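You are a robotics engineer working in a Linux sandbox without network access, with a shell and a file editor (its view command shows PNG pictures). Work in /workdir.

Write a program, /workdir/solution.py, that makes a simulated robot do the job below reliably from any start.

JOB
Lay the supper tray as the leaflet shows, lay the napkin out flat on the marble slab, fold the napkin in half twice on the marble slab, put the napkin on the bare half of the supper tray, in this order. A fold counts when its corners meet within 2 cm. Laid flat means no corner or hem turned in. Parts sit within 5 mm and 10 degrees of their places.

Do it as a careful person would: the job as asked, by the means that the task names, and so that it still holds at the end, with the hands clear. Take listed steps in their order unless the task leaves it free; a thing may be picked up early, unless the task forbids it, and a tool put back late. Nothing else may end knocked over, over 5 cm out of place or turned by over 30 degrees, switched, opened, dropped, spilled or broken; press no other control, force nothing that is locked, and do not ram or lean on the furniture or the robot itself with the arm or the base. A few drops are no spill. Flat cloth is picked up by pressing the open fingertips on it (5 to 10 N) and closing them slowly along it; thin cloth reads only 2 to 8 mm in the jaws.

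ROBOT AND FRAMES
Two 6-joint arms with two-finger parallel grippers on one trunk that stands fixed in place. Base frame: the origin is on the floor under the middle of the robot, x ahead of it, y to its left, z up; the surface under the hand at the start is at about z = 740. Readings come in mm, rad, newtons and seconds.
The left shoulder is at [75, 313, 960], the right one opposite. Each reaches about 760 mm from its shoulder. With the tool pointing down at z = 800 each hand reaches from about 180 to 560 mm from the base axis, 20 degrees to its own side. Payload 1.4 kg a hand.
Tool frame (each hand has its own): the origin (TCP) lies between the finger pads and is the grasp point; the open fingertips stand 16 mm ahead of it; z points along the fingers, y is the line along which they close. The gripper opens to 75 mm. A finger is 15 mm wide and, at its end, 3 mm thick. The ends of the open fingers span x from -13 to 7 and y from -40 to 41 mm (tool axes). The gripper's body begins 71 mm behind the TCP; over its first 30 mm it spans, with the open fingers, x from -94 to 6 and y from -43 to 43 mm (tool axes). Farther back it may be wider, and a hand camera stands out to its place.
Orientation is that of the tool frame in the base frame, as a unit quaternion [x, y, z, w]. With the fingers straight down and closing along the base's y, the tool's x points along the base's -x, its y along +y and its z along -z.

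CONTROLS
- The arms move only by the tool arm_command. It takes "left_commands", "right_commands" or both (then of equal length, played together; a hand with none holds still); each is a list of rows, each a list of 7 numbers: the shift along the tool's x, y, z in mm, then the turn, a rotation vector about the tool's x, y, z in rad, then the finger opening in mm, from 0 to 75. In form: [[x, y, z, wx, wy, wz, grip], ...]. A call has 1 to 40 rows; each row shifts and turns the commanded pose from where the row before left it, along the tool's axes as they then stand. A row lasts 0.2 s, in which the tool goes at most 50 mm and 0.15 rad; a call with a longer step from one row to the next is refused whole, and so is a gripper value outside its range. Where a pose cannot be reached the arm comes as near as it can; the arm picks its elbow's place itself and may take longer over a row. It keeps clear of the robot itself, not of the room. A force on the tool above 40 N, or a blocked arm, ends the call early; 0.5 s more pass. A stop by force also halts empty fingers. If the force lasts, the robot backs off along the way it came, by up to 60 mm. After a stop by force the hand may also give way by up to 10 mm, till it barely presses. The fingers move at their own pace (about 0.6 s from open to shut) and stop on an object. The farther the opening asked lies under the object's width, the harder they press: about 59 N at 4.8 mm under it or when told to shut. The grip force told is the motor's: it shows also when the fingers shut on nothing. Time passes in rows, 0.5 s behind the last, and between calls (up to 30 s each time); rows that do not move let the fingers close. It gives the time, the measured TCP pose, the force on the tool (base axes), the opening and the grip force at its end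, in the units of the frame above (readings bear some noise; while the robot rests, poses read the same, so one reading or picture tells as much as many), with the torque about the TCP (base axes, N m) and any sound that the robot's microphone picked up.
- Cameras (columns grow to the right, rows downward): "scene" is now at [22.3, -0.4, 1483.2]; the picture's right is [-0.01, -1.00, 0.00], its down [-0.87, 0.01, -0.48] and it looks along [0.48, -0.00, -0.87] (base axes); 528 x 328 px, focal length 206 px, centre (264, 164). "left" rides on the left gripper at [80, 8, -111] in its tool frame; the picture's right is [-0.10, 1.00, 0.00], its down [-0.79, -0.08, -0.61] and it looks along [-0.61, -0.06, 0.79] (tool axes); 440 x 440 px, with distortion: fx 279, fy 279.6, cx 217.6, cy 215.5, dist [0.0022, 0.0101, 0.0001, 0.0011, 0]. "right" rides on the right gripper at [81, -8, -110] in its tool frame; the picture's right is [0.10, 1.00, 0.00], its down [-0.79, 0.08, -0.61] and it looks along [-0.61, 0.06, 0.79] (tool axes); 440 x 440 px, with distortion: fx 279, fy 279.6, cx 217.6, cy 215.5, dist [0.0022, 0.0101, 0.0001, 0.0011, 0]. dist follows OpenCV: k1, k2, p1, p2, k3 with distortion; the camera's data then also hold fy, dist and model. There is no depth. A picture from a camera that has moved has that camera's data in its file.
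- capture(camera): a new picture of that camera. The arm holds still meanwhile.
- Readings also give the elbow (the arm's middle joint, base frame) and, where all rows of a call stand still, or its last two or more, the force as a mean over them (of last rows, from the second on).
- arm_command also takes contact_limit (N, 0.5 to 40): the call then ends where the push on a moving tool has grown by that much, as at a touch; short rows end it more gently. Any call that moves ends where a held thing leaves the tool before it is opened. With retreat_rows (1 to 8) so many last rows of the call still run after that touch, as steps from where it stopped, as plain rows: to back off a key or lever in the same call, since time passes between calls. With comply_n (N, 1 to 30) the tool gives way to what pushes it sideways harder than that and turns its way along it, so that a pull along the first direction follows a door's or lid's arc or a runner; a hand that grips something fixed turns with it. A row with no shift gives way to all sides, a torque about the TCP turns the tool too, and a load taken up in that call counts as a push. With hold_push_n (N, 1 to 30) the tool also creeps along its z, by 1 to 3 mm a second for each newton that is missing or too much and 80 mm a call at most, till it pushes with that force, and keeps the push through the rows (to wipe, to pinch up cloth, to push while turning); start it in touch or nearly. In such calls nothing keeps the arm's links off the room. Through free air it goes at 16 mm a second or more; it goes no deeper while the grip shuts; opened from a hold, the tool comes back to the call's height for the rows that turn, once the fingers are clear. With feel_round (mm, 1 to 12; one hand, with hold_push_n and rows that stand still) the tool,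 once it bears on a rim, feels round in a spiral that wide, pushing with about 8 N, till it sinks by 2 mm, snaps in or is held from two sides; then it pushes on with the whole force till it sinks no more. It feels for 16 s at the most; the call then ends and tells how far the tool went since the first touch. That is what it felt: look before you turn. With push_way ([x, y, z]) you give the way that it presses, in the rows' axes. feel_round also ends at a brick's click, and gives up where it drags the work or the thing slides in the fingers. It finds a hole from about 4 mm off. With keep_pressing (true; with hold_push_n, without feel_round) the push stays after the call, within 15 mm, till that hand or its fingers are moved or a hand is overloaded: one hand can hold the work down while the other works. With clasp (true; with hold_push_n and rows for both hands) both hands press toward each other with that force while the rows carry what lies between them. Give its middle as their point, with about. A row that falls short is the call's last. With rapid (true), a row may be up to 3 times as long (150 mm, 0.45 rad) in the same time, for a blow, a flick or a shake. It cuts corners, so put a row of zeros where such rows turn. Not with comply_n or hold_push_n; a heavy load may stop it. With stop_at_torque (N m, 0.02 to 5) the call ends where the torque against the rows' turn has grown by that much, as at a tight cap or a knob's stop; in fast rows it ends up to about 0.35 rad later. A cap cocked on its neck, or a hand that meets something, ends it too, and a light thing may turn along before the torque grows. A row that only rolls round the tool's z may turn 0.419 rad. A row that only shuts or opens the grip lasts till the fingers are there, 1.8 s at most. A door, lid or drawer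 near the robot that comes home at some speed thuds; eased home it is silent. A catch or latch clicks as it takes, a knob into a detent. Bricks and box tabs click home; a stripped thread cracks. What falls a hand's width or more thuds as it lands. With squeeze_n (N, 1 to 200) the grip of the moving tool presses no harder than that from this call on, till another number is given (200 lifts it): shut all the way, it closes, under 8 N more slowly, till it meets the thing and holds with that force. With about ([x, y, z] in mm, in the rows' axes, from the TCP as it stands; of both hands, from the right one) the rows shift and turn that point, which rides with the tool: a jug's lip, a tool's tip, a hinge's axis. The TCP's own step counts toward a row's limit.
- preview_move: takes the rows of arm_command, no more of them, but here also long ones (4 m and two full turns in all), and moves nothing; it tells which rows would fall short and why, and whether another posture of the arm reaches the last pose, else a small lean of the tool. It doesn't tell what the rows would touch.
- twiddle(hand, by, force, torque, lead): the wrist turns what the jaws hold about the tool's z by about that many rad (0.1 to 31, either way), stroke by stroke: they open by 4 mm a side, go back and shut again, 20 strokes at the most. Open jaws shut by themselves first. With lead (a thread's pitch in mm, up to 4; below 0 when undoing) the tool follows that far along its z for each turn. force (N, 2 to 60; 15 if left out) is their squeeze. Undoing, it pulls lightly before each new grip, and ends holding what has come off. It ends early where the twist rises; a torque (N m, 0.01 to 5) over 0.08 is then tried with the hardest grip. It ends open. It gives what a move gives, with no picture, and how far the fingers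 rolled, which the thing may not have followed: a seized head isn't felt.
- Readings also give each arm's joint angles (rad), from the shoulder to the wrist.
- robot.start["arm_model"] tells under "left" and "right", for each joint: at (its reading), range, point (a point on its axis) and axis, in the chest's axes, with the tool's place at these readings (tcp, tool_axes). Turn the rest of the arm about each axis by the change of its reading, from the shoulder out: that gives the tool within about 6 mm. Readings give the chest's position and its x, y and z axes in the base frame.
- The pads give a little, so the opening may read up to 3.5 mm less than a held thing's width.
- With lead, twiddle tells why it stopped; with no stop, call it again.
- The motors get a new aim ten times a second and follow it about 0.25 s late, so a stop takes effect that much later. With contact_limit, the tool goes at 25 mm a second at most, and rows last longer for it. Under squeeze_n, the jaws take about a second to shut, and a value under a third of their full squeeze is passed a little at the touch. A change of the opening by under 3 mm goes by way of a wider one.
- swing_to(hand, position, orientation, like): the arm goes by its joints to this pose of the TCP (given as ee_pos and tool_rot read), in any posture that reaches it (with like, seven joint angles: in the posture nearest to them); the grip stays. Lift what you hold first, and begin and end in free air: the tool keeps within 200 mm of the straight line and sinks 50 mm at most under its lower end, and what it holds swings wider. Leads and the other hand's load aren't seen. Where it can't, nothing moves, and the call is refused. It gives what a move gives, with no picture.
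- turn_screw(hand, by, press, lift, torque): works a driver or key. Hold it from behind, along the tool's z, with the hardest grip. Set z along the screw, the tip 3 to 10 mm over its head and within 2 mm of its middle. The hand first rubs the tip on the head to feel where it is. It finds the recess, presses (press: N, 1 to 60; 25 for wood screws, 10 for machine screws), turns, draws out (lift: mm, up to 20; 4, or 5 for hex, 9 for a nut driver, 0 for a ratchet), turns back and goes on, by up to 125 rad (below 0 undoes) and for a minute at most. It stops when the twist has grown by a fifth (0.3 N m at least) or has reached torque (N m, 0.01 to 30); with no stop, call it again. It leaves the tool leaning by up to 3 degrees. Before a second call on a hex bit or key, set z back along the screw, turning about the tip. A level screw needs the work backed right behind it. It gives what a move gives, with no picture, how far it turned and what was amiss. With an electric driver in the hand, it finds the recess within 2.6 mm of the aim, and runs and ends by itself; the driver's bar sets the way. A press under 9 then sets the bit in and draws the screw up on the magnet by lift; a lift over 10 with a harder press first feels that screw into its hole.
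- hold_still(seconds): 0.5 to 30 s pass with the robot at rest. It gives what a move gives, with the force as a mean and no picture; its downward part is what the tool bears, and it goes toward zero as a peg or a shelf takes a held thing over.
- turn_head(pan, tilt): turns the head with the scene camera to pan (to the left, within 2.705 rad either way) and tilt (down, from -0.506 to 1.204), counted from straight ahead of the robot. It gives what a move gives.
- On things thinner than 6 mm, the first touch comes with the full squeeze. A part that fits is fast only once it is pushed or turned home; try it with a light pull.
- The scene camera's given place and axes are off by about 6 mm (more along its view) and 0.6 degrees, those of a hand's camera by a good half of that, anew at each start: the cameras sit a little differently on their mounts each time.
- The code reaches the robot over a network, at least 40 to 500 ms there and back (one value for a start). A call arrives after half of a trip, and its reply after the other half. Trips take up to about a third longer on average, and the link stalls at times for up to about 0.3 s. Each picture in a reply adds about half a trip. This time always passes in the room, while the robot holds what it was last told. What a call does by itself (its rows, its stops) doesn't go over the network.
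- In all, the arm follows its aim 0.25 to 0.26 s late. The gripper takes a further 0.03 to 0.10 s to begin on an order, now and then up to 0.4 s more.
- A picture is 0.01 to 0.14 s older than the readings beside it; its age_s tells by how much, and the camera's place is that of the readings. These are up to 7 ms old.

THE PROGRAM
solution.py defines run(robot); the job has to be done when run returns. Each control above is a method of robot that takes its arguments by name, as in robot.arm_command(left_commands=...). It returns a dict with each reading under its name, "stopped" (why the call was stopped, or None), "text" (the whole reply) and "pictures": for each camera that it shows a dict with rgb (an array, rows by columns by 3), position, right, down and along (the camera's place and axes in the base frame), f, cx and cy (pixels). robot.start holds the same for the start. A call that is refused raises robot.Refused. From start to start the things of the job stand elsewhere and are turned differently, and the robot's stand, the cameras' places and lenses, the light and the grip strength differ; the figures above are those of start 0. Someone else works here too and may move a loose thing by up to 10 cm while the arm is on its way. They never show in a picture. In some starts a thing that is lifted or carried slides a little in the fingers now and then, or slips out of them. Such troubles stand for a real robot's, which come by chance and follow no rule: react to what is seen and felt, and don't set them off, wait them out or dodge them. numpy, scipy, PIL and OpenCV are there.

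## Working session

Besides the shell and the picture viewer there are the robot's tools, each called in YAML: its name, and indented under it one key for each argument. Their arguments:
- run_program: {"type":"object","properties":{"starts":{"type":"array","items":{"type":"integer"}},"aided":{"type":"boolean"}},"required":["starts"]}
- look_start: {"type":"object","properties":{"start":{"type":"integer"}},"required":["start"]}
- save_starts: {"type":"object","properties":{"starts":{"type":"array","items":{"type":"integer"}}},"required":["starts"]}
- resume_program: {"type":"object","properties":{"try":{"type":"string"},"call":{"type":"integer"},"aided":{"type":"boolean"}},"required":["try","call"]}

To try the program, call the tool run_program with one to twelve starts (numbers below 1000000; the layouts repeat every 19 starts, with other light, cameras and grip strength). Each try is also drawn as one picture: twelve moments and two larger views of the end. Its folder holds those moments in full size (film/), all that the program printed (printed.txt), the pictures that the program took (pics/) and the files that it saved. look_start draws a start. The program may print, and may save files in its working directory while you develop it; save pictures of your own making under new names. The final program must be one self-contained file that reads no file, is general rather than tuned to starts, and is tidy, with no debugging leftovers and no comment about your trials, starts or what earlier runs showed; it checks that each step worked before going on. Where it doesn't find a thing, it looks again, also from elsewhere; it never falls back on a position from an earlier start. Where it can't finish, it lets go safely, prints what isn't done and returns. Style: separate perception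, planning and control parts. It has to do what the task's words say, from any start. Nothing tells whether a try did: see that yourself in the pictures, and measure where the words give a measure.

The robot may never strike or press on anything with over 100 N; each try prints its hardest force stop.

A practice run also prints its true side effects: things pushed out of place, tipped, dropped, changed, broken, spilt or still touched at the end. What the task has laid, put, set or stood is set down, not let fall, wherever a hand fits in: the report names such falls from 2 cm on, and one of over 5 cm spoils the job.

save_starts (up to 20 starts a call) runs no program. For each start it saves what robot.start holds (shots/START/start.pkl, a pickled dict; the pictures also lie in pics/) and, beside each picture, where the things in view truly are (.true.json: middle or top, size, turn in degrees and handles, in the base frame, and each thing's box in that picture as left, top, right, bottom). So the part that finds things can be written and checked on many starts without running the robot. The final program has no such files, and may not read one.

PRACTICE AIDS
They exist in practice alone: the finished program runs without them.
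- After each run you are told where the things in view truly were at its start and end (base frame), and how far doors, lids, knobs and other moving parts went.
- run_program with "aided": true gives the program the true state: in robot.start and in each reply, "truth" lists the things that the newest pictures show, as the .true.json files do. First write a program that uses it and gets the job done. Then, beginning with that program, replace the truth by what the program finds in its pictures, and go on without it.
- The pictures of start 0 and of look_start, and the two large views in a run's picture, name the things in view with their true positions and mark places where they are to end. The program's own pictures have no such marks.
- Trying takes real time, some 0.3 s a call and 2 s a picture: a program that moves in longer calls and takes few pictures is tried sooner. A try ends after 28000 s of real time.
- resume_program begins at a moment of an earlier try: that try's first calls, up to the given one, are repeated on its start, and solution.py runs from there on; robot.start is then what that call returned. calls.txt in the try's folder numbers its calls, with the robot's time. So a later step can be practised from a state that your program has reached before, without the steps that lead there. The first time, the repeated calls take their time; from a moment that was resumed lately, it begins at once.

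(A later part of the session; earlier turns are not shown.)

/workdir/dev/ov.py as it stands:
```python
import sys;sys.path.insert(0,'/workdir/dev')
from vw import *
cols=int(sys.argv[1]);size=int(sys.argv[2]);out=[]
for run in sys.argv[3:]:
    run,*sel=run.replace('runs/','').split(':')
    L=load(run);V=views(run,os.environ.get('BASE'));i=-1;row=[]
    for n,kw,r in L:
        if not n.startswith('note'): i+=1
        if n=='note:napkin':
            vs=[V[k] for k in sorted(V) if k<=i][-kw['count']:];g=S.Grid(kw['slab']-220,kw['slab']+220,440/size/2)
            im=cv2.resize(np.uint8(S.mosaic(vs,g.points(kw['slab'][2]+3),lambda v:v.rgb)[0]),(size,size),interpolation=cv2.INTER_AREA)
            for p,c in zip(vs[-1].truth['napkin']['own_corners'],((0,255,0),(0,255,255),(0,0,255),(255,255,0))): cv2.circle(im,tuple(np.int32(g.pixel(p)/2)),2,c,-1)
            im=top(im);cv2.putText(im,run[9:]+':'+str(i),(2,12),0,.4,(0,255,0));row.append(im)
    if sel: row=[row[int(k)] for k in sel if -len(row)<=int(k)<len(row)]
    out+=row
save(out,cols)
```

run_program:
  starts: [2,3,9,7,8,10,13,14,17,19,20,23]
  aided: true

```text
start 2: the program ran to its end; ended at 556 s after 247 calls; force stops 0; side effects: none; picture: runs/026_start2/film.png
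truly, at the start (base frame, mm): pudding cup middle [500.0, 589.0, 767.0], turned 71.0 degrees; cream bottle middle [296.0, 707.0, 790.0], turned -2.0 degrees; cinnamon shaker middle [398.0, 712.0, 769.0], turned -132.0 degrees; pudding spoon middle [220.0, 666.0, 765.0], turned -108.0 degrees; napkin middle [332.0, 313.0, 758.0], its own corners [[353.0, 391.0, 741.0], [363.0, 266.0, 741.0], [297.0, 211.0, 741.0], [220.0, 359.0, 741.0]], 32% lying open; marble slab top [365.0, 330.0, 740.0], turned -90.0 degrees; bare half of the supper tray top [286.0, 0.0, 748.0], turned -90.0 degrees; supper tray middle [350.0, 0.0, 752.0], turned -90.0 degrees; serving board middle [309.0, 633.0, 750.0], turned -108.0 degrees
truly, at the end (base frame, mm): cream bottle middle [296.0, 707.0, 790.0], turned -2.0 degrees; cinnamon shaker middle [398.0, 712.0, 769.0], turned -132.0 degrees; napkin middle [294.0, 0.0, 755.0], its own corners [[351.0, 57.0, 749.0], [326.0, 57.0, 769.0], [380.0, 76.0, 762.0], [383.0, 28.0, 755.0]], 27% lying open; marble slab top [365.0, 330.0, 740.0], turned -90.0 degrees; bare half of the supper tray top [286.0, 0.0, 748.0], turned -90.0 degrees; supper tray middle [350.0, 0.0, 752.0], turned -90.0 degrees; daisy pitcher middle [425.0, -398.0, 800.0], turned -90.0 degrees; coaster middle [275.0, -395.0, 743.0], turned -90.0 degrees; left lid clip middle [385.0, -510.0, 833.0], turned to 70.0 degrees (shut 0.0, open 70.0); little crock middle [385.0, -620.0, 811.0], turned -90.0 degrees; little slow cooker middle [357.0, -620.0, 788.0], turned -90.0 degrees; little cooker dial middle [283.0, -620.0, 777.0], turned to 0.0 degrees (shut 0.0, open 180.0)
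truly, parts that move: left lid clip turns from 0 (shut) to 70 (open) degrees: 70 at the start, 70 to 70 on the way, 70 at the end; little cooker dial turns from 0 (shut) to 180 (open) degrees: 0 at the start, 0 to 0 on the way, 0 at the end
real time 1112 cpu 36

start 3: the program ran to its end; ended at 584 s after 247 calls; force stops 0; side effects: none; picture: runs/026_start3/film.png
truly, at the start (base frame, mm): pudding cup middle [571.0, 608.0, 767.0], turned 56.0 degrees; cream bottle middle [408.0, 746.0, 759.0], turned -171.0 degrees; cinnamon shaker middle [337.0, 726.0, 755.0], turned 12.0 degrees; pudding spoon middle [305.0, 595.0, 765.0], turned -79.0 degrees; napkin middle [382.0, 313.0, 758.0], its own corners [[403.0, 391.0, 741.0], [413.0, 266.0, 741.0], [347.0, 211.0, 741.0], [270.0, 359.0, 741.0]], 32% lying open; marble slab top [415.0, 330.0, 740.0], turned -90.0 degrees; bare half of the supper tray top [336.0, 0.0, 748.0], turned -90.0 degrees; supper tray middle [400.0, 0.0, 752.0], turned -90.0 degrees; serving board middle [399.0, 609.0, 750.0], turned -79.0 degrees
truly, at the end (base frame, mm): pudding cup middle [571.0, 608.0, 767.0], turned 56.0 degrees; cream bottle middle [408.0, 746.0, 759.0], turned -171.0 degrees; cinnamon shaker middle [337.0, 726.0, 755.0], turned 12.0 degrees; pudding spoon middle [305.0, 595.0, 765.0], turned -79.0 degrees; napkin middle [329.0, 31.0, 756.0], its own corners [[366.0, 122.0, 766.0], [386.0, -24.0, 766.0], [363.0, 102.0, 792.0], [392.0, 107.0, 779.0]], 27% lying open; bare half of the supper tray top [336.0, 0.0, 748.0], turned -90.0 degrees; supper tray middle [400.0, 0.0, 752.0], turned -90.0 degrees; coaster middle [325.0, -395.0, 743.0], turned -90.0 degrees; daisy pitcher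 middle [475.0, -398.0, 800.0], turned -90.0 degrees
truly, parts that move: left lid clip turns from 0 (shut) to 70 (open) degrees: 70 at the start, 70 to 70 on the way, 70 at the end
real time 1179 cpu 37

start 9: the program ran to its end; ended at 298 s after 126 calls; force stops 0; side effects: none; picture: runs/026_start9/film.png
truly, at the start (base frame, mm): pudding cup middle [438.0, 676.0, 767.0], turned 165.0 degrees; cream bottle middle [680.0, 415.0, 759.0], turned 176.0 degrees; cinnamon shaker middle [485.0, 430.0, 755.0], turned -3.0 degrees; pudding spoon middle [347.0, 563.0, 765.0], turned -91.0 degrees; napkin middle [432.0, 263.0, 758.0], its own corners [[453.0, 341.0, 741.0], [463.0, 216.0, 741.0], [396.0, 161.0, 741.0], [319.0, 309.0, 741.0]], 32% lying open; marble slab top [465.0, 280.0, 740.0], turned -90.0 degrees; bare half of the supper tray top [386.0, -50.0, 748.0], turned -90.0 degrees; supper tray middle [450.0, -50.0, 752.0], turned -90.0 degrees; serving board middle [442.0, 558.0, 750.0], turned -91.0 degrees
truly, at the end (base frame, mm): pudding cup middle [438.0, 676.0, 767.0], turned 165.0 degrees; cream bottle middle [680.0, 415.0, 759.0], turned 176.0 degrees; cinnamon shaker middle [485.0, 430.0, 755.0], turned -3.0 degrees; pudding spoon middle [347.0, 563.0, 765.0], turned -91.0 degrees; napkin middle [406.0, 227.0, 743.0], its own corners [[555.0, 353.0, 749.0], [291.0, 379.0, 761.0], [308.0, 88.0, 752.0], [532.0, 93.0, 753.0]], 86% lying open; marble slab top [465.0, 280.0, 740.0], turned -90.0 degrees; bare half of the supper tray top [386.0, -50.0, 748.0], turned -90.0 degrees; supper tray middle [450.0, -50.0, 752.0], turned -90.0 degrees; supper tray leaflet middle [822.0, 192.0, 873.0], turned -76.0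 degrees
truly, parts that move: left lid clip turns from 0 (shut) to 70 (open) degrees: 70 at the start, 70 to 70 on the way, 70 at the end; little cooker dial turns from 0 (shut) to 180 (open) degrees: 0 at the start, 0 to 0 on the way, 0 at the end
CRASH Trouble("the napkin can't be carried to [524.  64. 749.][0]")
real time 607 cpu 20

start 7: the program ran to its end; ended at 341 s after 144 calls; force stops 0; side effects: supper napkin is still touched; picture: runs/026_start7/film.png
truly, at the start (base frame, mm): pudding cup middle [439.0, 498.0, 777.0], turned -133.0 degrees; cream bottle middle [298.0, 679.0, 780.0], turned -99.0 degrees; cinnamon shaker middle [463.0, 596.0, 779.0], turned 175.0 degrees; pudding spoon middle [234.0, 567.0, 765.0], turned -92.0 degrees; napkin middle [332.0, 263.0, 758.0], its own corners [[353.0, 341.0, 741.0], [363.0, 216.0, 741.0], [296.0, 161.0, 741.0], [219.0, 309.0, 741.0]], 32% lying open; marble slab top [365.0, 280.0, 740.0], turned -90.0 degrees; bare half of the supper tray top [286.0, -50.0, 748.0], turned -90.0 degrees; supper tray middle [350.0, -50.0, 752.0], turned -90.0 degrees; serving board middle [328.0, 559.0, 750.0], turned -92.0 degrees
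truly, at the end (base frame, mm): pudding cup middle [439.0, 498.0, 777.0], turned -133.0 degrees; cream bottle middle [298.0, 679.0, 780.0], turned -99.0 degrees; cinnamon shaker middle [463.0, 596.0, 779.0], turned 175.0 degrees; pudding spoon middle [234.0, 567.0, 765.0], turned -92.0 degrees; napkin middle [375.0, 250.0, 766.0], its own corners [[464.0, 412.0, 741.0], [516.0, 133.0, 741.0], [342.0, 96.0, 827.0], [299.0, 371.0, 829.0]], 62% lying open; marble slab top [365.0, 280.0, 740.0], turned -90.0 degrees; bare half of the supper tray top [286.0, -50.0, 748.0], turned -90.0 degrees; supper tray middle [350.0, -50.0, 752.0], turned -90.0 degrees; serving board middle [328.0, 559.0, 750.0], turned -92.0 degrees; supper tray leaflet middle [689.0, 327.0, 873.0], turned -75.0 degrees
truly, parts that move: left lid clip turns from 0 (shut) to 70 (open) degrees: 70 at the start, 70 to 70 on the way, 70 at the end
CRASH error("OpenCV(4.12.0) /io/opencv/modules/imgproc/src/imgwarp.cpp:1713: error: (-215:Assertion failed
real time 689 cpu 24

start 8: the program ran to its end; ended at 560 s after 239 calls; force stops 0; side effects: none; picture: runs/026_start8/film.png
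truly, at the start (base frame, mm): pudding cup middle [359.0, 544.0, 767.0], turned 29.0 degrees; cinnamon shaker middle [448.0, 400.0, 779.0], turned -92.0 degrees; pudding spoon middle [258.0, 385.0, 765.0], turned -85.0 degrees; napkin middle [332.0, 113.0, 758.0], its own corners [[353.0, 191.0, 741.0], [363.0, 66.0, 741.0], [297.0, 11.0, 741.0], [220.0, 159.0, 741.0]], 32% lying open; bare half of the supper tray top [286.0, -200.0, 748.0], turned -90.0 degrees; supper tray middle [350.0, -200.0, 752.0], turned -90.0 degrees; serving board middle [352.0, 391.0, 750.0], turned -85.0 degrees
truly, at the end (base frame, mm): pudding cup middle [359.0, 544.0, 767.0], turned 29.0 degrees; cream bottle middle [171.0, 486.0, 780.0], turned -167.0 degrees; cinnamon shaker middle [448.0, 400.0, 779.0], turned -92.0 degrees; pudding spoon middle [258.0, 385.0, 765.0], turned -85.0 degrees; napkin middle [282.0, -206.0, 752.0], its own corners [[332.0, -185.0, 749.0], [317.0, -116.0, 770.0], [357.0, -94.0, 765.0], [364.0, -178.0, 750.0]], 34% lying open; marble slab top [365.0, 130.0, 740.0], turned -90.0 degrees; bare half of the supper tray top [286.0, -200.0, 748.0], turned -90.0 degrees; supper tray middle [350.0, -200.0, 752.0], turned -90.0 degrees; coaster middle [275.0, -595.0, 743.0], turned -90.0 degrees; daisy pitcher middle [425.0, -598.0, 800.0], turned -90.0 degrees
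truly, parts that move: left lid clip turns from 0 (shut) to 70 (open) degrees: 70 at the start, 70 to 70 on the way, 70 at the end
CRASH Trouble('the napkin slipped, or a hand was stopped')
real time 1125 cpu 36

start 10: the program ran to its end; ended at 549 s after 240 calls; force stops 0; side effects: none; picture: runs/026_start10/film.png
truly, at the start (base frame, mm): pudding cup middle [523.0, 489.0, 767.0], turned -138.0 degrees; cream bottle middle [343.0, 545.0, 790.0], turned 62.0 degrees; cinnamon shaker middle [371.0, 628.0, 769.0], turned -80.0 degrees; pudding spoon middle [264.0, 494.0, 765.0], turned -99.0 degrees; napkin middle [332.0, 213.0, 758.0], its own corners [[353.0, 291.0, 741.0], [363.0, 166.0, 741.0], [297.0, 111.0, 741.0], [220.0, 259.0, 741.0]], 32% lying open; marble slab top [365.0, 230.0, 740.0], turned -90.0 degrees; bare half of the supper tray top [286.0, -100.0, 748.0], turned -90.0 degrees; supper tray middle [350.0, -100.0, 752.0], turned -90.0 degrees; serving board middle [357.0, 475.0, 750.0], turned -99.0 degrees
truly, at the end (base frame, mm): pudding cup middle [523.0, 489.0, 767.0], turned -138.0 degrees; cream bottle middle [343.0, 545.0, 790.0], turned 62.0 degrees; cinnamon shaker middle [371.0, 628.0, 769.0], turned -80.0 degrees; pudding spoon middle [264.0, 494.0, 765.0], turned -99.0 degrees; napkin middle [279.0, -108.0, 754.0], its own corners [[307.0, -64.0, 749.0], [286.0, -40.0, 762.0], [272.0, -38.0, 755.0], [345.0, -53.0, 748.0]], 28% lying open; marble slab top [365.0, 230.0, 740.0], turned -90.0 degrees; bare half of the supper tray top [286.0, -100.0, 748.0], turned -90.0 degrees; supper tray middle [350.0, -100.0, 752.0], turned -90.0 degrees; coaster middle [275.0, -495.0, 743.0], turned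 -90.0 degrees; daisy pitcher middle [425.0, -498.0, 800.0], turned -90.0 degrees; left lid clip middle [385.0, -610.0, 833.0], turned to 70.0 degrees (shut 0.0, open 70.0)
truly, parts that move: left lid clip turns from 0 (shut) to 70 (open) degrees: 70 at the start, 70 to 70 on the way, 70 at the end
CRASH Trouble('the napkin slipped, or a hand was stopped')
real time 1143 cpu 35

start 13: the program did not end by itself; ended at 253 s after 121 calls; force stops 0; side effects: supper napkin is still touched; picture: runs/026_start13/film.png
truly, at the start (base frame, mm): pudding cup middle [396.0, 541.0, 777.0], turned 153.0 degrees; cream bottle middle [331.0, 447.0, 790.0], turned 67.0 degrees; cinnamon shaker middle [176.0, 541.0, 769.0], turned 83.0 degrees; pudding spoon middle [244.0, 503.0, 765.0], turned -87.0 degrees; napkin middle [332.0, 213.0, 758.0], its own corners [[353.0, 291.0, 741.0], [363.0, 166.0, 741.0], [297.0, 111.0, 741.0], [220.0, 259.0, 741.0]], 32% lying open; marble slab top [365.0, 230.0, 740.0], turned -90.0 degrees; bare half of the supper tray top [286.0, -100.0, 748.0], turned -90.0 degrees; supper tray middle [350.0, -100.0, 752.0], turned -90.0 degrees; serving board middle [339.0, 504.0, 750.0], turned -87.0 degrees; supper tray leaflet middle [689.0, 282.0, 873.0], turned -96.0 degrees
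truly, at the end (base frame, mm): pudding cup middle [396.0, 541.0, 777.0], turned 153.0 degrees; cream bottle middle [331.0, 447.0, 790.0], turned 67.0 degrees; cinnamon shaker middle [176.0, 541.0, 769.0], turned 83.0 degrees; pudding spoon middle [244.0, 503.0, 765.0], turned -87.0 degrees; napkin middle [388.0, 193.0, 764.0], its own corners [[498.0, 341.0, 754.0], [325.0, 336.0, 846.0], [333.0, 44.0, 827.0], [507.0, 57.0, 750.0]], 63% lying open; marble slab top [365.0, 230.0, 740.0], turned -90.0 degrees; supper tray middle [350.0, -100.0, 752.0], turned -90.0 degrees; serving board middle [339.0, 504.0, 750.0], turned -87.0 degrees; supper tray leaflet middle [689.0, 282.0, 873.0], turned -96.0 degrees
truly, parts that move: left lid clip turns from 0 (shut) to 70 (open) degrees: 70 at the start, 70 to 70 on the way, 70 at the end

start 14: the program ran to its end; ended at 431 s after 189 calls; force stops 0; side effects: none; picture: runs/026_start14/film.png
truly, at the start (base frame, mm): pudding cup middle [367.0, 590.0, 777.0], turned -175.0 degrees; cream bottle middle [495.0, 648.0, 759.0], turned 96.0 degrees; cinnamon shaker middle [503.0, 511.0, 769.0], turned -60.0 degrees; pudding spoon middle [217.0, 576.0, 765.0], turned -83.0 degrees; napkin middle [332.0, 263.0, 758.0], its own corners [[353.0, 341.0, 741.0], [363.0, 216.0, 741.0], [297.0, 161.0, 741.0], [220.0, 309.0, 741.0]], 32% lying open; marble slab top [365.0, 280.0, 740.0], turned -90.0 degrees; bare half of the supper tray top [286.0, -50.0, 748.0], turned -90.0 degrees; supper tray middle [350.0, -50.0, 752.0], turned -90.0 degrees; serving board middle [311.0, 584.0, 750.0], turned -83.0 degrees
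truly, at the end (base frame, mm): pudding cup middle [367.0, 590.0, 777.0], turned -175.0 degrees; cream bottle middle [495.0, 648.0, 759.0], turned 96.0 degrees; cinnamon shaker middle [503.0, 511.0, 769.0], turned -60.0 degrees; pudding spoon middle [217.0, 576.0, 765.0], turned -83.0 degrees; napkin middle [290.0, -35.0, 758.0], its own corners [[401.0, 51.0, 765.0], [182.0, 23.0, 777.0], [186.0, 52.0, 763.0], [309.0, -81.0, 766.0]], 41% lying open; marble slab top [365.0, 280.0, 740.0], turned -90.0 degrees; bare half of the supper tray top [286.0, -50.0, 748.0], turned -90.0 degrees; supper tray middle [350.0, -50.0, 752.0], turned -90.0 degrees; daisy pitcher middle [425.0, -448.0, 800.0], turned -90.0 degrees; coaster middle [275.0, -445.0, 743.0], turned -90.0 degrees; left lid clip middle [385.0, -560.0, 833.0], turned to 70.0 degrees (shut 0.0, open 70.0)
truly, parts that move: left lid clip turns from 0 (shut) to 70 (open) degrees: 70 at the start, 70 to 70 on the way, 70 at the end
CRASH Trouble('the napkin slipped, or a hand was stopped')
real time 711 cpu 30

start 17: the program ran to its end; ended at 258 s after 119 calls; force stops 0; side effects: supper napkin is still touched; picture: runs/026_start17/film.png
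truly, at the start (base frame, mm): pudding cup middle [427.0, 599.0, 767.0], turned -156.0 degrees; cream bottle middle [531.0, 471.0, 790.0], turned 18.0 degrees; cinnamon shaker middle [311.0, 361.0, 769.0], turned -157.0 degrees; pudding spoon middle [311.0, 491.0, 765.0], turned -91.0 degrees; napkin middle [382.0, 163.0, 758.0], its own corners [[403.0, 241.0, 741.0], [413.0, 116.0, 741.0], [347.0, 61.0, 741.0], [270.0, 209.0, 741.0]], 32% lying open; marble slab top [415.0, 180.0, 740.0], turned -90.0 degrees; bare half of the supper tray top [336.0, -150.0, 748.0], turned -90.0 degrees; supper tray middle [400.0, -150.0, 752.0], turned -90.0 degrees; serving board middle [406.0, 486.0, 750.0], turned -91.0 degrees; supper tray leaflet middle [751.0, 83.0, 873.0], turned -85.0 degrees
truly, at the end (base frame, mm): pudding cup middle [427.0, 599.0, 767.0], turned -156.0 degrees; cream bottle middle [531.0, 471.0, 790.0], turned 18.0 degrees; cinnamon shaker middle [319.0, 369.0, 769.0], turned -151.0 degrees; pudding spoon middle [311.0, 491.0, 765.0], turned -91.0 degrees; napkin middle [394.0, 142.0, 763.0], its own corners [[522.0, 279.0, 747.0], [342.0, 275.0, 859.0], [346.0, 14.0, 834.0], [505.0, -2.0, 759.0]], 64% lying open; marble slab top [415.0, 180.0, 740.0], turned -90.0 degrees; bare half of the supper tray top [336.0, -150.0, 748.0], turned -90.0 degrees; supper tray middle [400.0, -150.0, 752.0], turned -90.0 degrees; serving board middle [406.0, 486.0, 750.0], turned -91.0 degrees; supper tray leaflet middle [751.0, 83.0, 873.0], turned -85.0 degrees
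truly, parts that move: left lid clip turns from 0 (shut) to 70 (open) degrees: 70 at the start, 70 to 70 on the way, 70 at the end
CRASH error("OpenCV(4.12.0) /io/opencv/modules/imgproc/src/imgwarp.cpp:1713: error: (-215:Assertion failed
real time 522 cpu 25

start 19: the program ran to its end; ended at 571 s after 217 calls; force stops 0; side effects: supper napkin is still touched; picture: runs/026_start19/film.png
truly, at the start (base frame, mm): pudding cup middle [442.0, 354.0, 767.0], turned -177.0 degrees; cream bottle middle [333.0, 588.0, 780.0], turned 135.0 degrees; cinnamon shaker middle [347.0, 428.0, 779.0], turned 28.0 degrees; pudding spoon middle [240.0, 473.0, 765.0], turned -90.0 degrees; napkin middle [332.0, 163.0, 758.0], its own corners [[353.0, 241.0, 741.0], [363.0, 116.0, 741.0], [297.0, 61.0, 741.0], [220.0, 209.0, 741.0]], 32% lying open; marble slab top [365.0, 180.0, 740.0], turned -90.0 degrees; bare half of the supper tray top [286.0, -150.0, 748.0], turned -90.0 degrees; supper tray middle [350.0, -150.0, 752.0], turned -90.0 degrees; serving board middle [335.0, 470.0, 750.0], turned -90.0 degrees; supper tray leaflet middle [678.0, 158.0, 873.0], turned -100.0 degrees
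truly, at the end (base frame, mm): pudding cup middle [441.0, 366.0, 767.0], turned -172.0 degrees; cream bottle middle [333.0, 588.0, 780.0], turned 135.0 degrees; cinnamon shaker middle [347.0, 428.0, 779.0], turned 28.0 degrees; pudding spoon middle [240.0, 473.0, 765.0], turned -90.0 degrees; napkin middle [290.0, -132.0, 753.0], its own corners [[333.0, -92.0, 748.0], [340.0, -103.0, 757.0], [370.0, -34.0, 760.0], [364.0, -86.0, 749.0]], 29% lying open; marble slab top [365.0, 180.0, 740.0], turned -90.0 degrees; bare half of the supper tray top [286.0, -150.0, 748.0], turned -90.0 degrees; supper tray middle [350.0, -150.0, 752.0], turned -90.0 degrees; coaster middle [275.0, -545.0, 743.0], turned -90.0 degrees; daisy pitcher middle [425.0, -548.0, 800.0], turned -90.0 degrees
truly, parts that move: left lid clip turns from 0 (shut) to 70 (open) degrees: 70 at the start, 70 to 70 on the way, 70 at the end
CRASH Trouble('the napkin slipped, or a hand was stopped')
real time 1187 cpu 32

start 20: the program ran to its end; ended at 468 s after 210 calls; force stops 0; side effects: supper napkin is still touched; picture: runs/026_start20/film.png
truly, at the start (base frame, mm): pudding cup middle [477.0, 576.0, 773.0], turned 139.0 degrees; cream bottle middle [296.0, 362.0, 780.0], turned 69.0 degrees; cinnamon shaker middle [365.0, 348.0, 769.0], turned -90.0 degrees; pudding spoon middle [300.0, 492.0, 765.0], turned -93.0 degrees; napkin middle [382.0, 163.0, 758.0], its own corners [[403.0, 241.0, 741.0], [413.0, 116.0, 741.0], [347.0, 61.0, 741.0], [270.0, 209.0, 741.0]], 32% lying open; bare half of the supper tray top [336.0, -150.0, 748.0], turned -90.0 degrees; supper tray middle [400.0, -150.0, 752.0], turned -90.0 degrees; serving board middle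 [395.0, 483.0, 750.0], turned -93.0 degrees
truly, at the end (base frame, mm): pudding cup middle [477.0, 576.0, 773.0], turned 139.0 degrees; cream bottle middle [297.0, 365.0, 780.0], turned 68.0 degrees; cinnamon shaker middle [365.0, 348.0, 769.0], turned -90.0 degrees; pudding spoon middle [300.0, 492.0, 765.0], turned -93.0 degrees; napkin middle [338.0, -126.0, 752.0], its own corners [[392.0, -73.0, 749.0], [413.0, -62.0, 749.0], [410.0, -33.0, 765.0], [377.0, -64.0, 751.0]], 30% lying open; marble slab top [415.0, 180.0, 740.0], turned -90.0 degrees; bare half of the supper tray top [336.0, -150.0, 748.0], turned -90.0 degrees; supper tray middle [400.0, -150.0, 752.0], turned -90.0 degrees; daisy pitcher middle [475.0, -548.0, 800.0], turned -90.0 degrees
truly, parts that move: left lid clip turns from 0 (shut) to 70 (open) degrees: 70 at the start, 70 to 70 on the way, 70 at the end
CRASH Trouble('the napkin slipped, or a hand was stopped')
real time 948 cpu 32

start 23: the program ran to its end; ended at 640 s after 283 calls; force stops 2, the hardest at 40 N; side effects: none; picture: runs/026_start23/film.png
truly, at the start (base frame, mm): pudding cup middle [322.0, 435.0, 767.0], turned 55.0 degrees; cream bottle middle [317.0, 672.0, 790.0], turned 147.0 degrees; cinnamon shaker middle [393.0, 674.0, 779.0], turned -1.0 degrees; pudding spoon middle [250.0, 596.0, 765.0], turned -82.0 degrees; napkin middle [332.0, 263.0, 758.0], its own corners [[353.0, 341.0, 741.0], [363.0, 216.0, 741.0], [296.0, 161.0, 741.0], [219.0, 309.0, 741.0]], 32% lying open; marble slab top [365.0, 280.0, 740.0], turned -90.0 degrees; bare half of the supper tray top [286.0, -50.0, 748.0], turned -90.0 degrees; supper tray middle [350.0, -50.0, 752.0], turned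 -90.0 degrees; serving board middle [345.0, 605.0, 750.0], turned -82.0 degrees
truly, at the end (base frame, mm): pudding cup middle [324.0, 438.0, 767.0], turned 55.0 degrees; cream bottle middle [317.0, 672.0, 790.0], turned 147.0 degrees; cinnamon shaker middle [393.0, 674.0, 779.0], turned -1.0 degrees; pudding spoon middle [250.0, 596.0, 765.0], turned -82.0 degrees; napkin middle [299.0, -45.0, 753.0], its own corners [[340.0, 12.0, 749.0], [354.0, 26.0, 760.0], [322.0, 48.0, 749.0], [342.0, 4.0, 751.0]], 26% lying open; marble slab top [365.0, 280.0, 740.0], turned -90.0 degrees; bare half of the supper tray top [286.0, -50.0, 748.0], turned -90.0 degrees; supper tray middle [350.0, -50.0, 752.0], turned -90.0 degrees; daisy pitcher middle [425.0, -448.0, 800.0], turned -90.0 degrees; coaster middle [275.0, -445.0, 743.0], turned -90.0 degrees
truly, parts that move: left lid clip turns from 0 (shut) to 70 (open) degrees: 70 at the start, 70 to 70 on the way, 70 at the end
real time 1167 cpu 40
```

```bash
cd /workdir; cat runs/026_start13/printed.txt | tail -5; ls runs/026_start13; python3 dev/ov.py 9 200 026_start2:2:3:4:5:6:7:8:-2:-1 026_start3:2:3:4:5:6:7:-3:-2:-1; for r in 2 3 8 10 14 19 20 23 7 9 17; do echo $r $(grep variant runs/026_start$r/out.txt) $(grep LOOK runs/026_start$r/out.txt | awk '{print $(NF-1)}'); grep TROUB runs/026_start$r/out.txt; done;  python3 dev/ov.py 10 180 026_start{2,3,8,10,14,19,20,23,7,9,17}:2:3:4:5:6:7:8:9:10:11
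```

```text
calls.txt
film
film.png
out.txt
pics
printed.txt
solution.py
2 37 variant 10 0.32 0.43 0.77 0.86 0.89 0.51 0.51 0.26 0.26 0.27
3 37 variant 9 0.32 0.41 0.83 0.91 0.88 0.47 0.47 0.27 0.27 0.27
8 37 variant 11 0.32 0.42 0.76 0.83 0.96 0.53 0.54 0.31 0.31
10 37 variant 6 0.32 0.43 0.76 0.86 0.85 0.51 0.51 0.5 0.25 0.26
187 TROUBLE a hand was stopped
14 37 variant 8 0.32 0.45 0.93 0.94 0.94 0.94 0.94 0.4 0.4
109 TROUBLE the napkin can't be reached there
115 TROUBLE the napkin can't be reached there
19 37 variant 1 0.32 0.44 0.84 0.88 0.88 0.48 0.26 0.27
20 37 variant 5 0.32 0.43 0.94 0.91 0.94 0.53 0.3 0.3
91 TROUBLE a hand was stopped
23 37 variant 7 0.32 0.45 0.47 0.48 0.7 0.96 0.95 0.46 0.47 0.26 0.25 0.26
65 TROUBLE the fingers closed on nothing
89 TROUBLE the fingers closed on nothing
165 TROUBLE the fingers closed on nothing
7 37 variant 2 0.32 0.4 0.84 0.92 0.96
9 37 variant 4 0.32 0.42 0.92 0.88
121 TROUBLE the fingers closed on nothing
    except Trouble as t: P('TROUBLE',t);W.put_down();W.look()
17 37 variant 3 0.32 0.42 0.83 0.95
```

View /workdir/tmp/a.png

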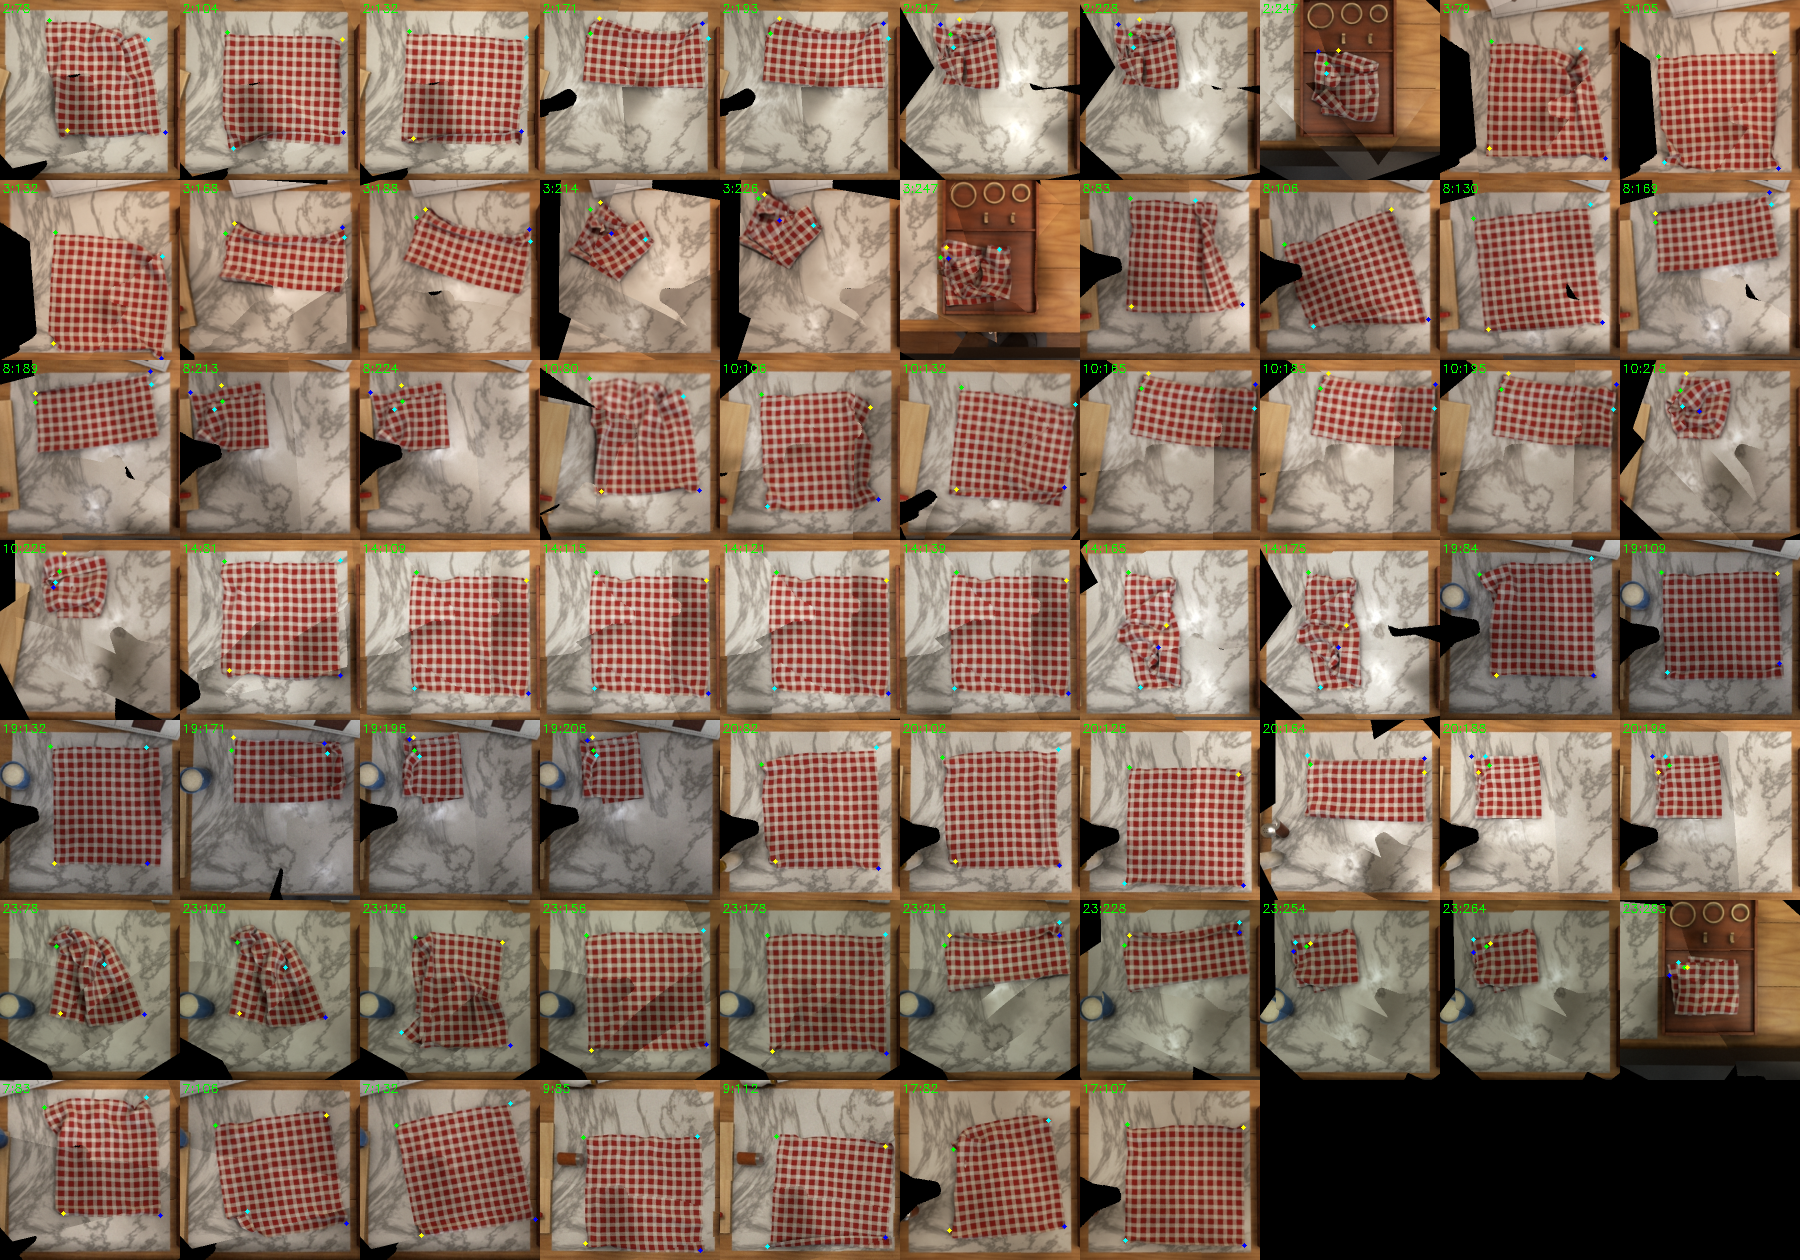

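```bash
cd /workdir && for r in 2 10 19; do sed -n '7,200p' runs/026_start$r/out.txt | grep -v "^ \|^Trace\|^$" | sed 's/  */ /g' | cut -c1-190; echo; done
```

```text
66 landed [277 370 12 284 198 17] [89, 82] [-4. -9. 2. 3. 7. 7.] [544 426 1 496 188 1 269 154 7 275 394 4] 0.72 767.0
73 released [536 429 1 489 188 1 261 146 2 267 385 1] 0.77 767.0
78 LOOK 0.78 [244 260 299 248] [12 9 22 4 3 10 5 9] [536 429 1 489 188 1 261 146 2 267 385 1] 0.77 767.0
87 pinch [(2.2, 28, 0), (1.9, 43, 10)] [475 220 11 283 184 18] [536 429 1 489 201 12 274 153 21 267 384 1] 0.71 778.0
90 landed [259 390 13 267 181 14] [97, 127] [-3. -7. 3. 5. 8. 4.] [503 438 1 283 412 4 292 160 17 492 155 8] 0.75 773.0
99 released [506 435 2 222 420 3 260 150 16 488 153 8] 0.86 766.0
104 LOOK 0.89 [263 286 251 286] [ 0 16 3 11 2 2 4 20] [506 435 2 222 420 3 260 150 16 488 153 8] 0.86 766.0
113 pinch [(1.7, -2, 0), (1.8, 65, 20)] [453 179 11 255 180 12] [511 430 2 226 420 3 257 160 20 483 163 19] 0.85 766.0
118 landed [261 404 12 264 165 13] [89, 150] [-1. -6. 2. 2. 5. 3.] [529 423 1 507 137 1 276 151 19 275 415 23] 0.87 766.0
127 released [508 429 1 493 144 1 263 155 25 246 420 23] 0.89 765.0
132 LOOK 0.88 [252 289 265 284] [ 3 10 5 2 2 3 2 5] [508 429 1 493 144 1 263 155 25 246 420 23] 0.89 765.0
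139 pinch [(1.9, 100, 0), (2.6, 92, 10)] [258 425 13 261 187 9] [497 435 1 488 149 1 271 155 19 261 423 37] 0.78 787.0
142 motion seen [-0. 11. -9. 12.] true [ -4. 5. -11. 6.] tips [338. 180. 822.] [497 435 1 489 149 1 342 149 87 342 424 109]
145 motion seen [ -2. 12. -10. 12.] true [ -4. 5. -11. 5.] tips [453. 185. 792.] [497 434 1 489 149 1 456 151 55 468 424 74]
152 motion seen [-6. 0. -6. 0.] true [-10. -1. -6. 3.] tips [487. 430. 754.] [502 432 3 483 143 1 479 148 16 492 424 38]
153 landed [495 417 12 482 171 8] [87, 88] [-1. -1. 2. 1. 3. -2.] [504 428 4 488 138 0 481 140 14 499 413 36] 0.42 786.0
164 released [504 427 1 490 138 1 528 152 1 540 405 7] 0.51 757.0
171 LOOK 0.48 [127 276 155 294] [ 5 2 16 9 2 9 5 5] [504 427 1 490 138 1 528 152 1 540 405 7] 0.51 757.0
179 smoothed [504 427 1 490 138 1 527 151 1 540 405 7] 0.51 758.0
187 smoothed [504 427 1 490 138 1 527 151 1 540 404 1] 0.51 758.0
193 LOOK 0.49 [128 276 157 295] [ 5 1 16 9 2 9 4 5] [504 427 1 490 138 1 527 151 1 540 404 1] 0.51 758.0
199 pinch [(2.4, 2, 0)] [471 177 10] [500 424 1 486 159 2 525 150 4 538 404 5] 0.48 766.0
201 motion seen [-3. -5. -4. -7.] true [-2. 0. -4. -3.] tips [477. 257. 823.] [500 424 1 491 237 79 535 217 83 538 404 4]
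203 motion seen [-5. -4. -6. -6.] true [-3. 1. -4. -3.] tips [449. 398. 791.] [500 424 1 462 376 47 510 364 50 537 405 4]
207 motion seen [-2. -5. -3. -5.] true [-3. 1. -3. -2.] tips [451. 422. 757.] [501 425 1 463 398 19 520 399 23 537 405 4]
208 landed [455 432 15] [-4] [ 2. -1. 3.] [502 426 1 468 408 13 520 407 28 538 405 4] 0.24 777.0
213 released [501 426 1 470 419 22 524 452 19 537 405 5] 0.26 775.0
217 LOOK 0.26 [175 150 144 145] [18 12 5 2 7 9 7 9] [501 426 1 470 419 22 524 452 19 537 405 5] 0.26 775.0
224 smoothed [501 426 1 470 419 22 525 455 9 537 405 5] 0.26 775.0
228 LOOK 0.26 [175 148 142 145] [19 12 10 2 6 10 7 9] [501 426 1 470 419 22 525 455 9 537 405 5] 0.26 775.0
228 wear [ 9.8 9.3 9.8 9.9 11.1 12.5] [10.8 10.2 10.7 10.8 10.5 11.5]
234 pinch [(2.7, 9, 0)] [444 358 9] [489 445 1 458 435 24 508 478 10 526 428 7] 0.22 778.0
236 landed [285 -37 20] [0] [-1. -3. 0.] [351 56 9 325 56 28 380 72 26 382 26 16] 0.24 787.0
243 released [351 57 9 326 57 29 380 76 22 383 28 15] 0.27 781.0
247 LOOK 0.24 [153 146 139 141] [13 15 9 12 5 8 5 5] [351 57 9 326 57 29 380 76 22 383 28 15] 0.27 781.0

68 landed [279 280 13 286 98 16] [90, 90] [-2. -7. 3. 5. 15. 6.] [539 328 1 496 100 1 290 58 13 278 303 22] 0.7 773.0
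75 released [539 328 1 496 100 1 266 60 2 264 299 7] 0.76 773.0
80 LOOK 0.75 [247 233 287 244] [ 6 10 17 4 5 7 9 7] [539 328 1 496 100 1 266 60 2 264 299 7] 0.76 773.0
89 pinch [(1.9, 41, -5), (1.6, 6, 0)] [479 120 8 291 89 10] [539 328 1 508 119 10 276 75 18 263 294 6] 0.71 772.0
91 landed [260 283 12 263 92 15] [112, 89] [-2. -6. 2. 1. 11. 5.] [500 349 4 265 315 27 266 69 7 470 81 13] 0.75 777.0
99 released [500 349 4 227 335 13 244 62 1 470 81 13] 0.86 764.0
106 LOOK 0.88 [289 261 284 262] [15 24 4 12 13 9 10 7] [500 349 4 227 335 13 244 62 1 470 81 13] 0.86 764.0
114 pinch [(1.9, -14, 0), (1.9, 58, 20)] [463 107 9 258 95 10] [500 348 4 227 335 13 250 63 9 476 106 23] 0.83 771.0
118 landed [259 304 11 268 71 14] [90, 120] [-3. -5. 1. 6. 10. 4.] [517 302 1 480 24 1 286 42 17 261 313 27] 0.83 767.0
125 released [517 300 1 475 21 1 273 47 5 269 312 15] 0.85 755.0
132 LOOK 0.84 [236 286 271 277] [ 1 10 19 8 6 7 3 2] [517 300 1 475 21 1 273 47 5 269 312 15] 0.85 755.0
138 pinch [(1.9, 83, -5), (2.9, 76, 9)] [272 300 11 250 78 9] [503 307 1 468 25 1 268 47 18 276 306 33] 0.77 775.0
141 motion seen [-10. 7. -14. 8.] true [ -9. 5. -13. 6.] tips [331. 65. 827.] [504 306 1 466 26 1 350 38 97 354 304 106]
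144 motion seen [-12. 8. -8. 8.] true [-11. 8. -8. 4.] tips [474. 286. 791.] [509 304 1 464 29 1 453 31 63 477 293 72]
149 motion seen [-5. 1. -5. 1.] true [-9. 8. -6. 4.] tips [499. 285. 753.] [511 304 1 466 29 1 472 29 28 502 290 34]
150 landed [511 275 13 464 47 7] [82, 81] [-1. -2. 3. -1. 4. -3.] [516 300 1 468 24 1 482 19 19 512 280 34] 0.4 776.0
158 released [516 300 1 467 23 1 525 21 1 553 282 1] 0.51 759.0
165 LOOK 0.5 [143 280 148 293] [2 3 8 9 2 3 3 5] [516 300 1 467 23 1 525 21 1 553 282 1] 0.51 759.0
171 smoothed [516 301 1 467 23 1 525 20 1 553 282 1] 0.51 756.0
177 smoothed [516 301 1 467 23 1 525 20 1 553 282 1] 0.51 756.0
183 LOOK 0.5 [148 278 147 292] [3 2 9 6 2 6 3 4] [516 301 1 467 23 1 525 20 1 553 282 1] 0.51 756.0
187 TROUBLE a hand was stopped
195 LOOK 0.49 [147 279 147 285] [2 5 8 6 5 3 3 5] [514 300 1 464 26 1 524 19 1 553 282 1] 0.5 757.0
200 pinch [(1.9, 43, -4)] [440 53 10] [512 297 1 451 51 1 513 17 1 551 281 1] 0.46 766.0
202 motion seen [-1. -3. -2. -6.] true [-2. -3. -3. -4.] tips [448. 133. 823.] [511 296 1 450 127 73 448 99 22 551 279 1]
204 motion seen [ 0. -5. -0. -7.] true [-2. -3. -3. -4.] tips [463. 273. 793.] [511 296 1 462 266 42 456 223 16 551 279 1]
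208 motion seen [-1. -7. -1. -7.] true [-1. -2. -2. -4.] tips [466. 294. 757.] [512 296 1 467 283 12 461 232 12 552 280 1]
209 landed [466 302 14] [-5] [ 1. -1. 2.] [510 301 0 467 292 10 463 240 12 552 286 1] 0.23 782.0
214 released [510 301 1 471 297 14 460 256 3 552 287 1] 0.25 778.0
218 LOOK 0.22 [144 149 147 122] [10 8 22 14 10 4 19 2] [510 301 1 471 297 14 460 256 3 552 287 1] 0.25 778.0
222 smoothed [509 305 0 482 315 22 470 320 21 553 293 1] 0.26 778.0
226 LOOK 0.26 [138 161 163 141] [ 9 8 16 14 6 9 4 8] [509 305 0 482 315 22 470 320 21 553 293 1] 0.26 778.0
226 wear [11.1 10.3 11.7 10.1 11.6 13. ] [10.1 9.6 10.6 11.1 9.5 11.6]
231 pinch [(2.6, -7, 0)] [470 223 11] [507 310 0 484 326 23 472 328 19 552 305 1] 0.23 789.0
233 landed [ 288 -149 26] [2] [ 2. -1. 6.] [308 -62 9 285 -34 22 272 -33 14 346 -51 8] 0.24 795.0
<run_path>.Trouble: the napkin slipped, or a hand was stopped

72 landed [280 232 13 285 48 19] [89, 89] [-1. -6. 3. 4. 16. 9.] [500 300 1 546 31 1 281 18 19 280 265 22] 0.78 771.0
79 released [500 303 1 539 29 1 253 25 3 255 262 5] 0.84 767.0
84 LOOK 0.82 [278 235 270 257] [ 2 5 8 3 3 4 20 5] [500 303 1 539 29 1 253 25 3 255 262 5] 0.84 767.0
93 pinch [(1.8, 3, 9), (1.4, 54, 20)] [500 54 10 281 48 10] [502 305 1 525 56 20 261 36 14 256 261 5] 0.76 767.0
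96 landed [264 257 12 267 31 16] [89, 142] [ 2. -2. 2. 5. 20. 6.] [513 293 5 266 282 23 285 11 22 506 11 13] 0.86 765.0
104 released [505 299 5 262 283 23 283 10 13 504 16 14] 0.88 763.0
109 LOOK 0.88 [264 283 258 285] [6 8 4 6 2 6 2 2] [505 299 5 262 283 23 283 10 13 504 16 14] 0.88 763.0
116 pinch [(1.6, -27, 9), (1.6, -36, -9)] [474 34 9 284 30 10] [503 290 6 263 275 24 292 27 23 506 33 20] 0.79 766.0
118 landed [268 235 13 265 45 11] [59, 52] [ 6. -4. 3. 3. 14. 1.] [523 275 1 518 42 1 267 46 24 279 265 26] 0.78 773.0
127 released [521 276 1 518 43 1 234 40 1 235 267 1] 0.88 765.0
132 LOOK 0.9 [286 262 286 263] [7 5 9 2 2 5 3 3] [521 276 1 518 43 1 234 40 1 235 267 1] 0.88 765.0
139 pinch [(1.8, -87, 5), (1.8, 87, 20)] [256 234 13 251 42 11] [507 277 1 498 44 1 253 43 9 255 255 37] 0.8 777.0
142 motion seen [-10. 6. -12. 6.] true [-19. 1. -14. 1.] tips [341. 239. 827.] [507 277 1 499 44 1 334 44 89 339 260 108]
145 motion seen [-10. 6. -8. 6.] true [-20. 1. -14. 1.] tips [481. 240. 793.] [507 277 1 498 44 1 475 50 54 480 263 75]
152 motion seen [-1. 0. -1. 0.] true [-20. 0. -12. 1.] tips [505. 241. 754.] [509 277 1 498 43 0 497 51 11 504 264 37]
153 landed [521 238 14 513 45 15] [-88, 90] [2. 0. 4. 1. 8. 5.] [509 276 1 505 42 1 515 46 15 518 257 39] 0.42 779.0
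164 released [510 275 1 503 40 1 528 46 9 543 270 5] 0.48 761.0
171 LOOK 0.48 [143 262 165 274] [12 7 7 7 9 5 2 6] [510 275 1 503 40 1 528 46 9 543 270 5] 0.48 761.0
177 pinch [(2.9, 10, 5)] [454 21 13] [509 268 1 491 30 1 527 37 10 542 264 5] 0.44 778.0
179 motion seen [ 1. -11. 1. -13.] true [ 2. -11. 2. -13.] tips [454. 103. 824.] [512 262 1 485 98 72 525 99 84 545 259 5]
181 motion seen [-1. -1. -1. -5.] true [ 0. -1. 0. -7.] tips [461. 227. 793.] [510 268 1 490 217 47 518 259 44 543 269 6]
184 motion seen [ 1. -7. 1. -7.] true [ 0. 0. 0. -7.] tips [460. 249. 755.] [510 268 1 489 239 14 518 275 7 543 270 6]
185 landed [462 262 15] [0] [2. 2. 3.] [510 268 1 490 250 14 521 284 5 543 270 6] 0.24 781.0
192 released [510 268 1 496 254 10 537 280 1 543 270 6] 0.26 772.0
196 LOOK 0.26 [167 138 141 154] [13 3 1 12 6 5 6 13] [510 268 1 496 254 10 537 280 1 543 270 6] 0.26 772.0
202 smoothed [510 269 1 497 263 15 536 283 3 543 271 4] 0.27 770.0
206 LOOK 0.27 [162 142 143 152] [ 7 3 3 13 3 3 4 13] [510 269 1 497 263 15 536 283 3 543 271 4] 0.27 770.0
206 wear [10.2 9.7 11.7 11.2 11.7 12.1] [11.4 9.6 9.7 10.4 10.5 11.8]
212 pinch [(8.6, 3, 0)] [477 186 12] [509 284 1 504 278 21 538 293 12 541 288 6] 0.25 776.0
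214 landed [ 284 -194 25] [4] [-2. 4. 5.] [ 333 -89 8 339 -101 17 373 -33 20 364 -84 9] 0.29 784.0
<run_path>.Trouble: the napkin slipped, or a hand was stopped
```

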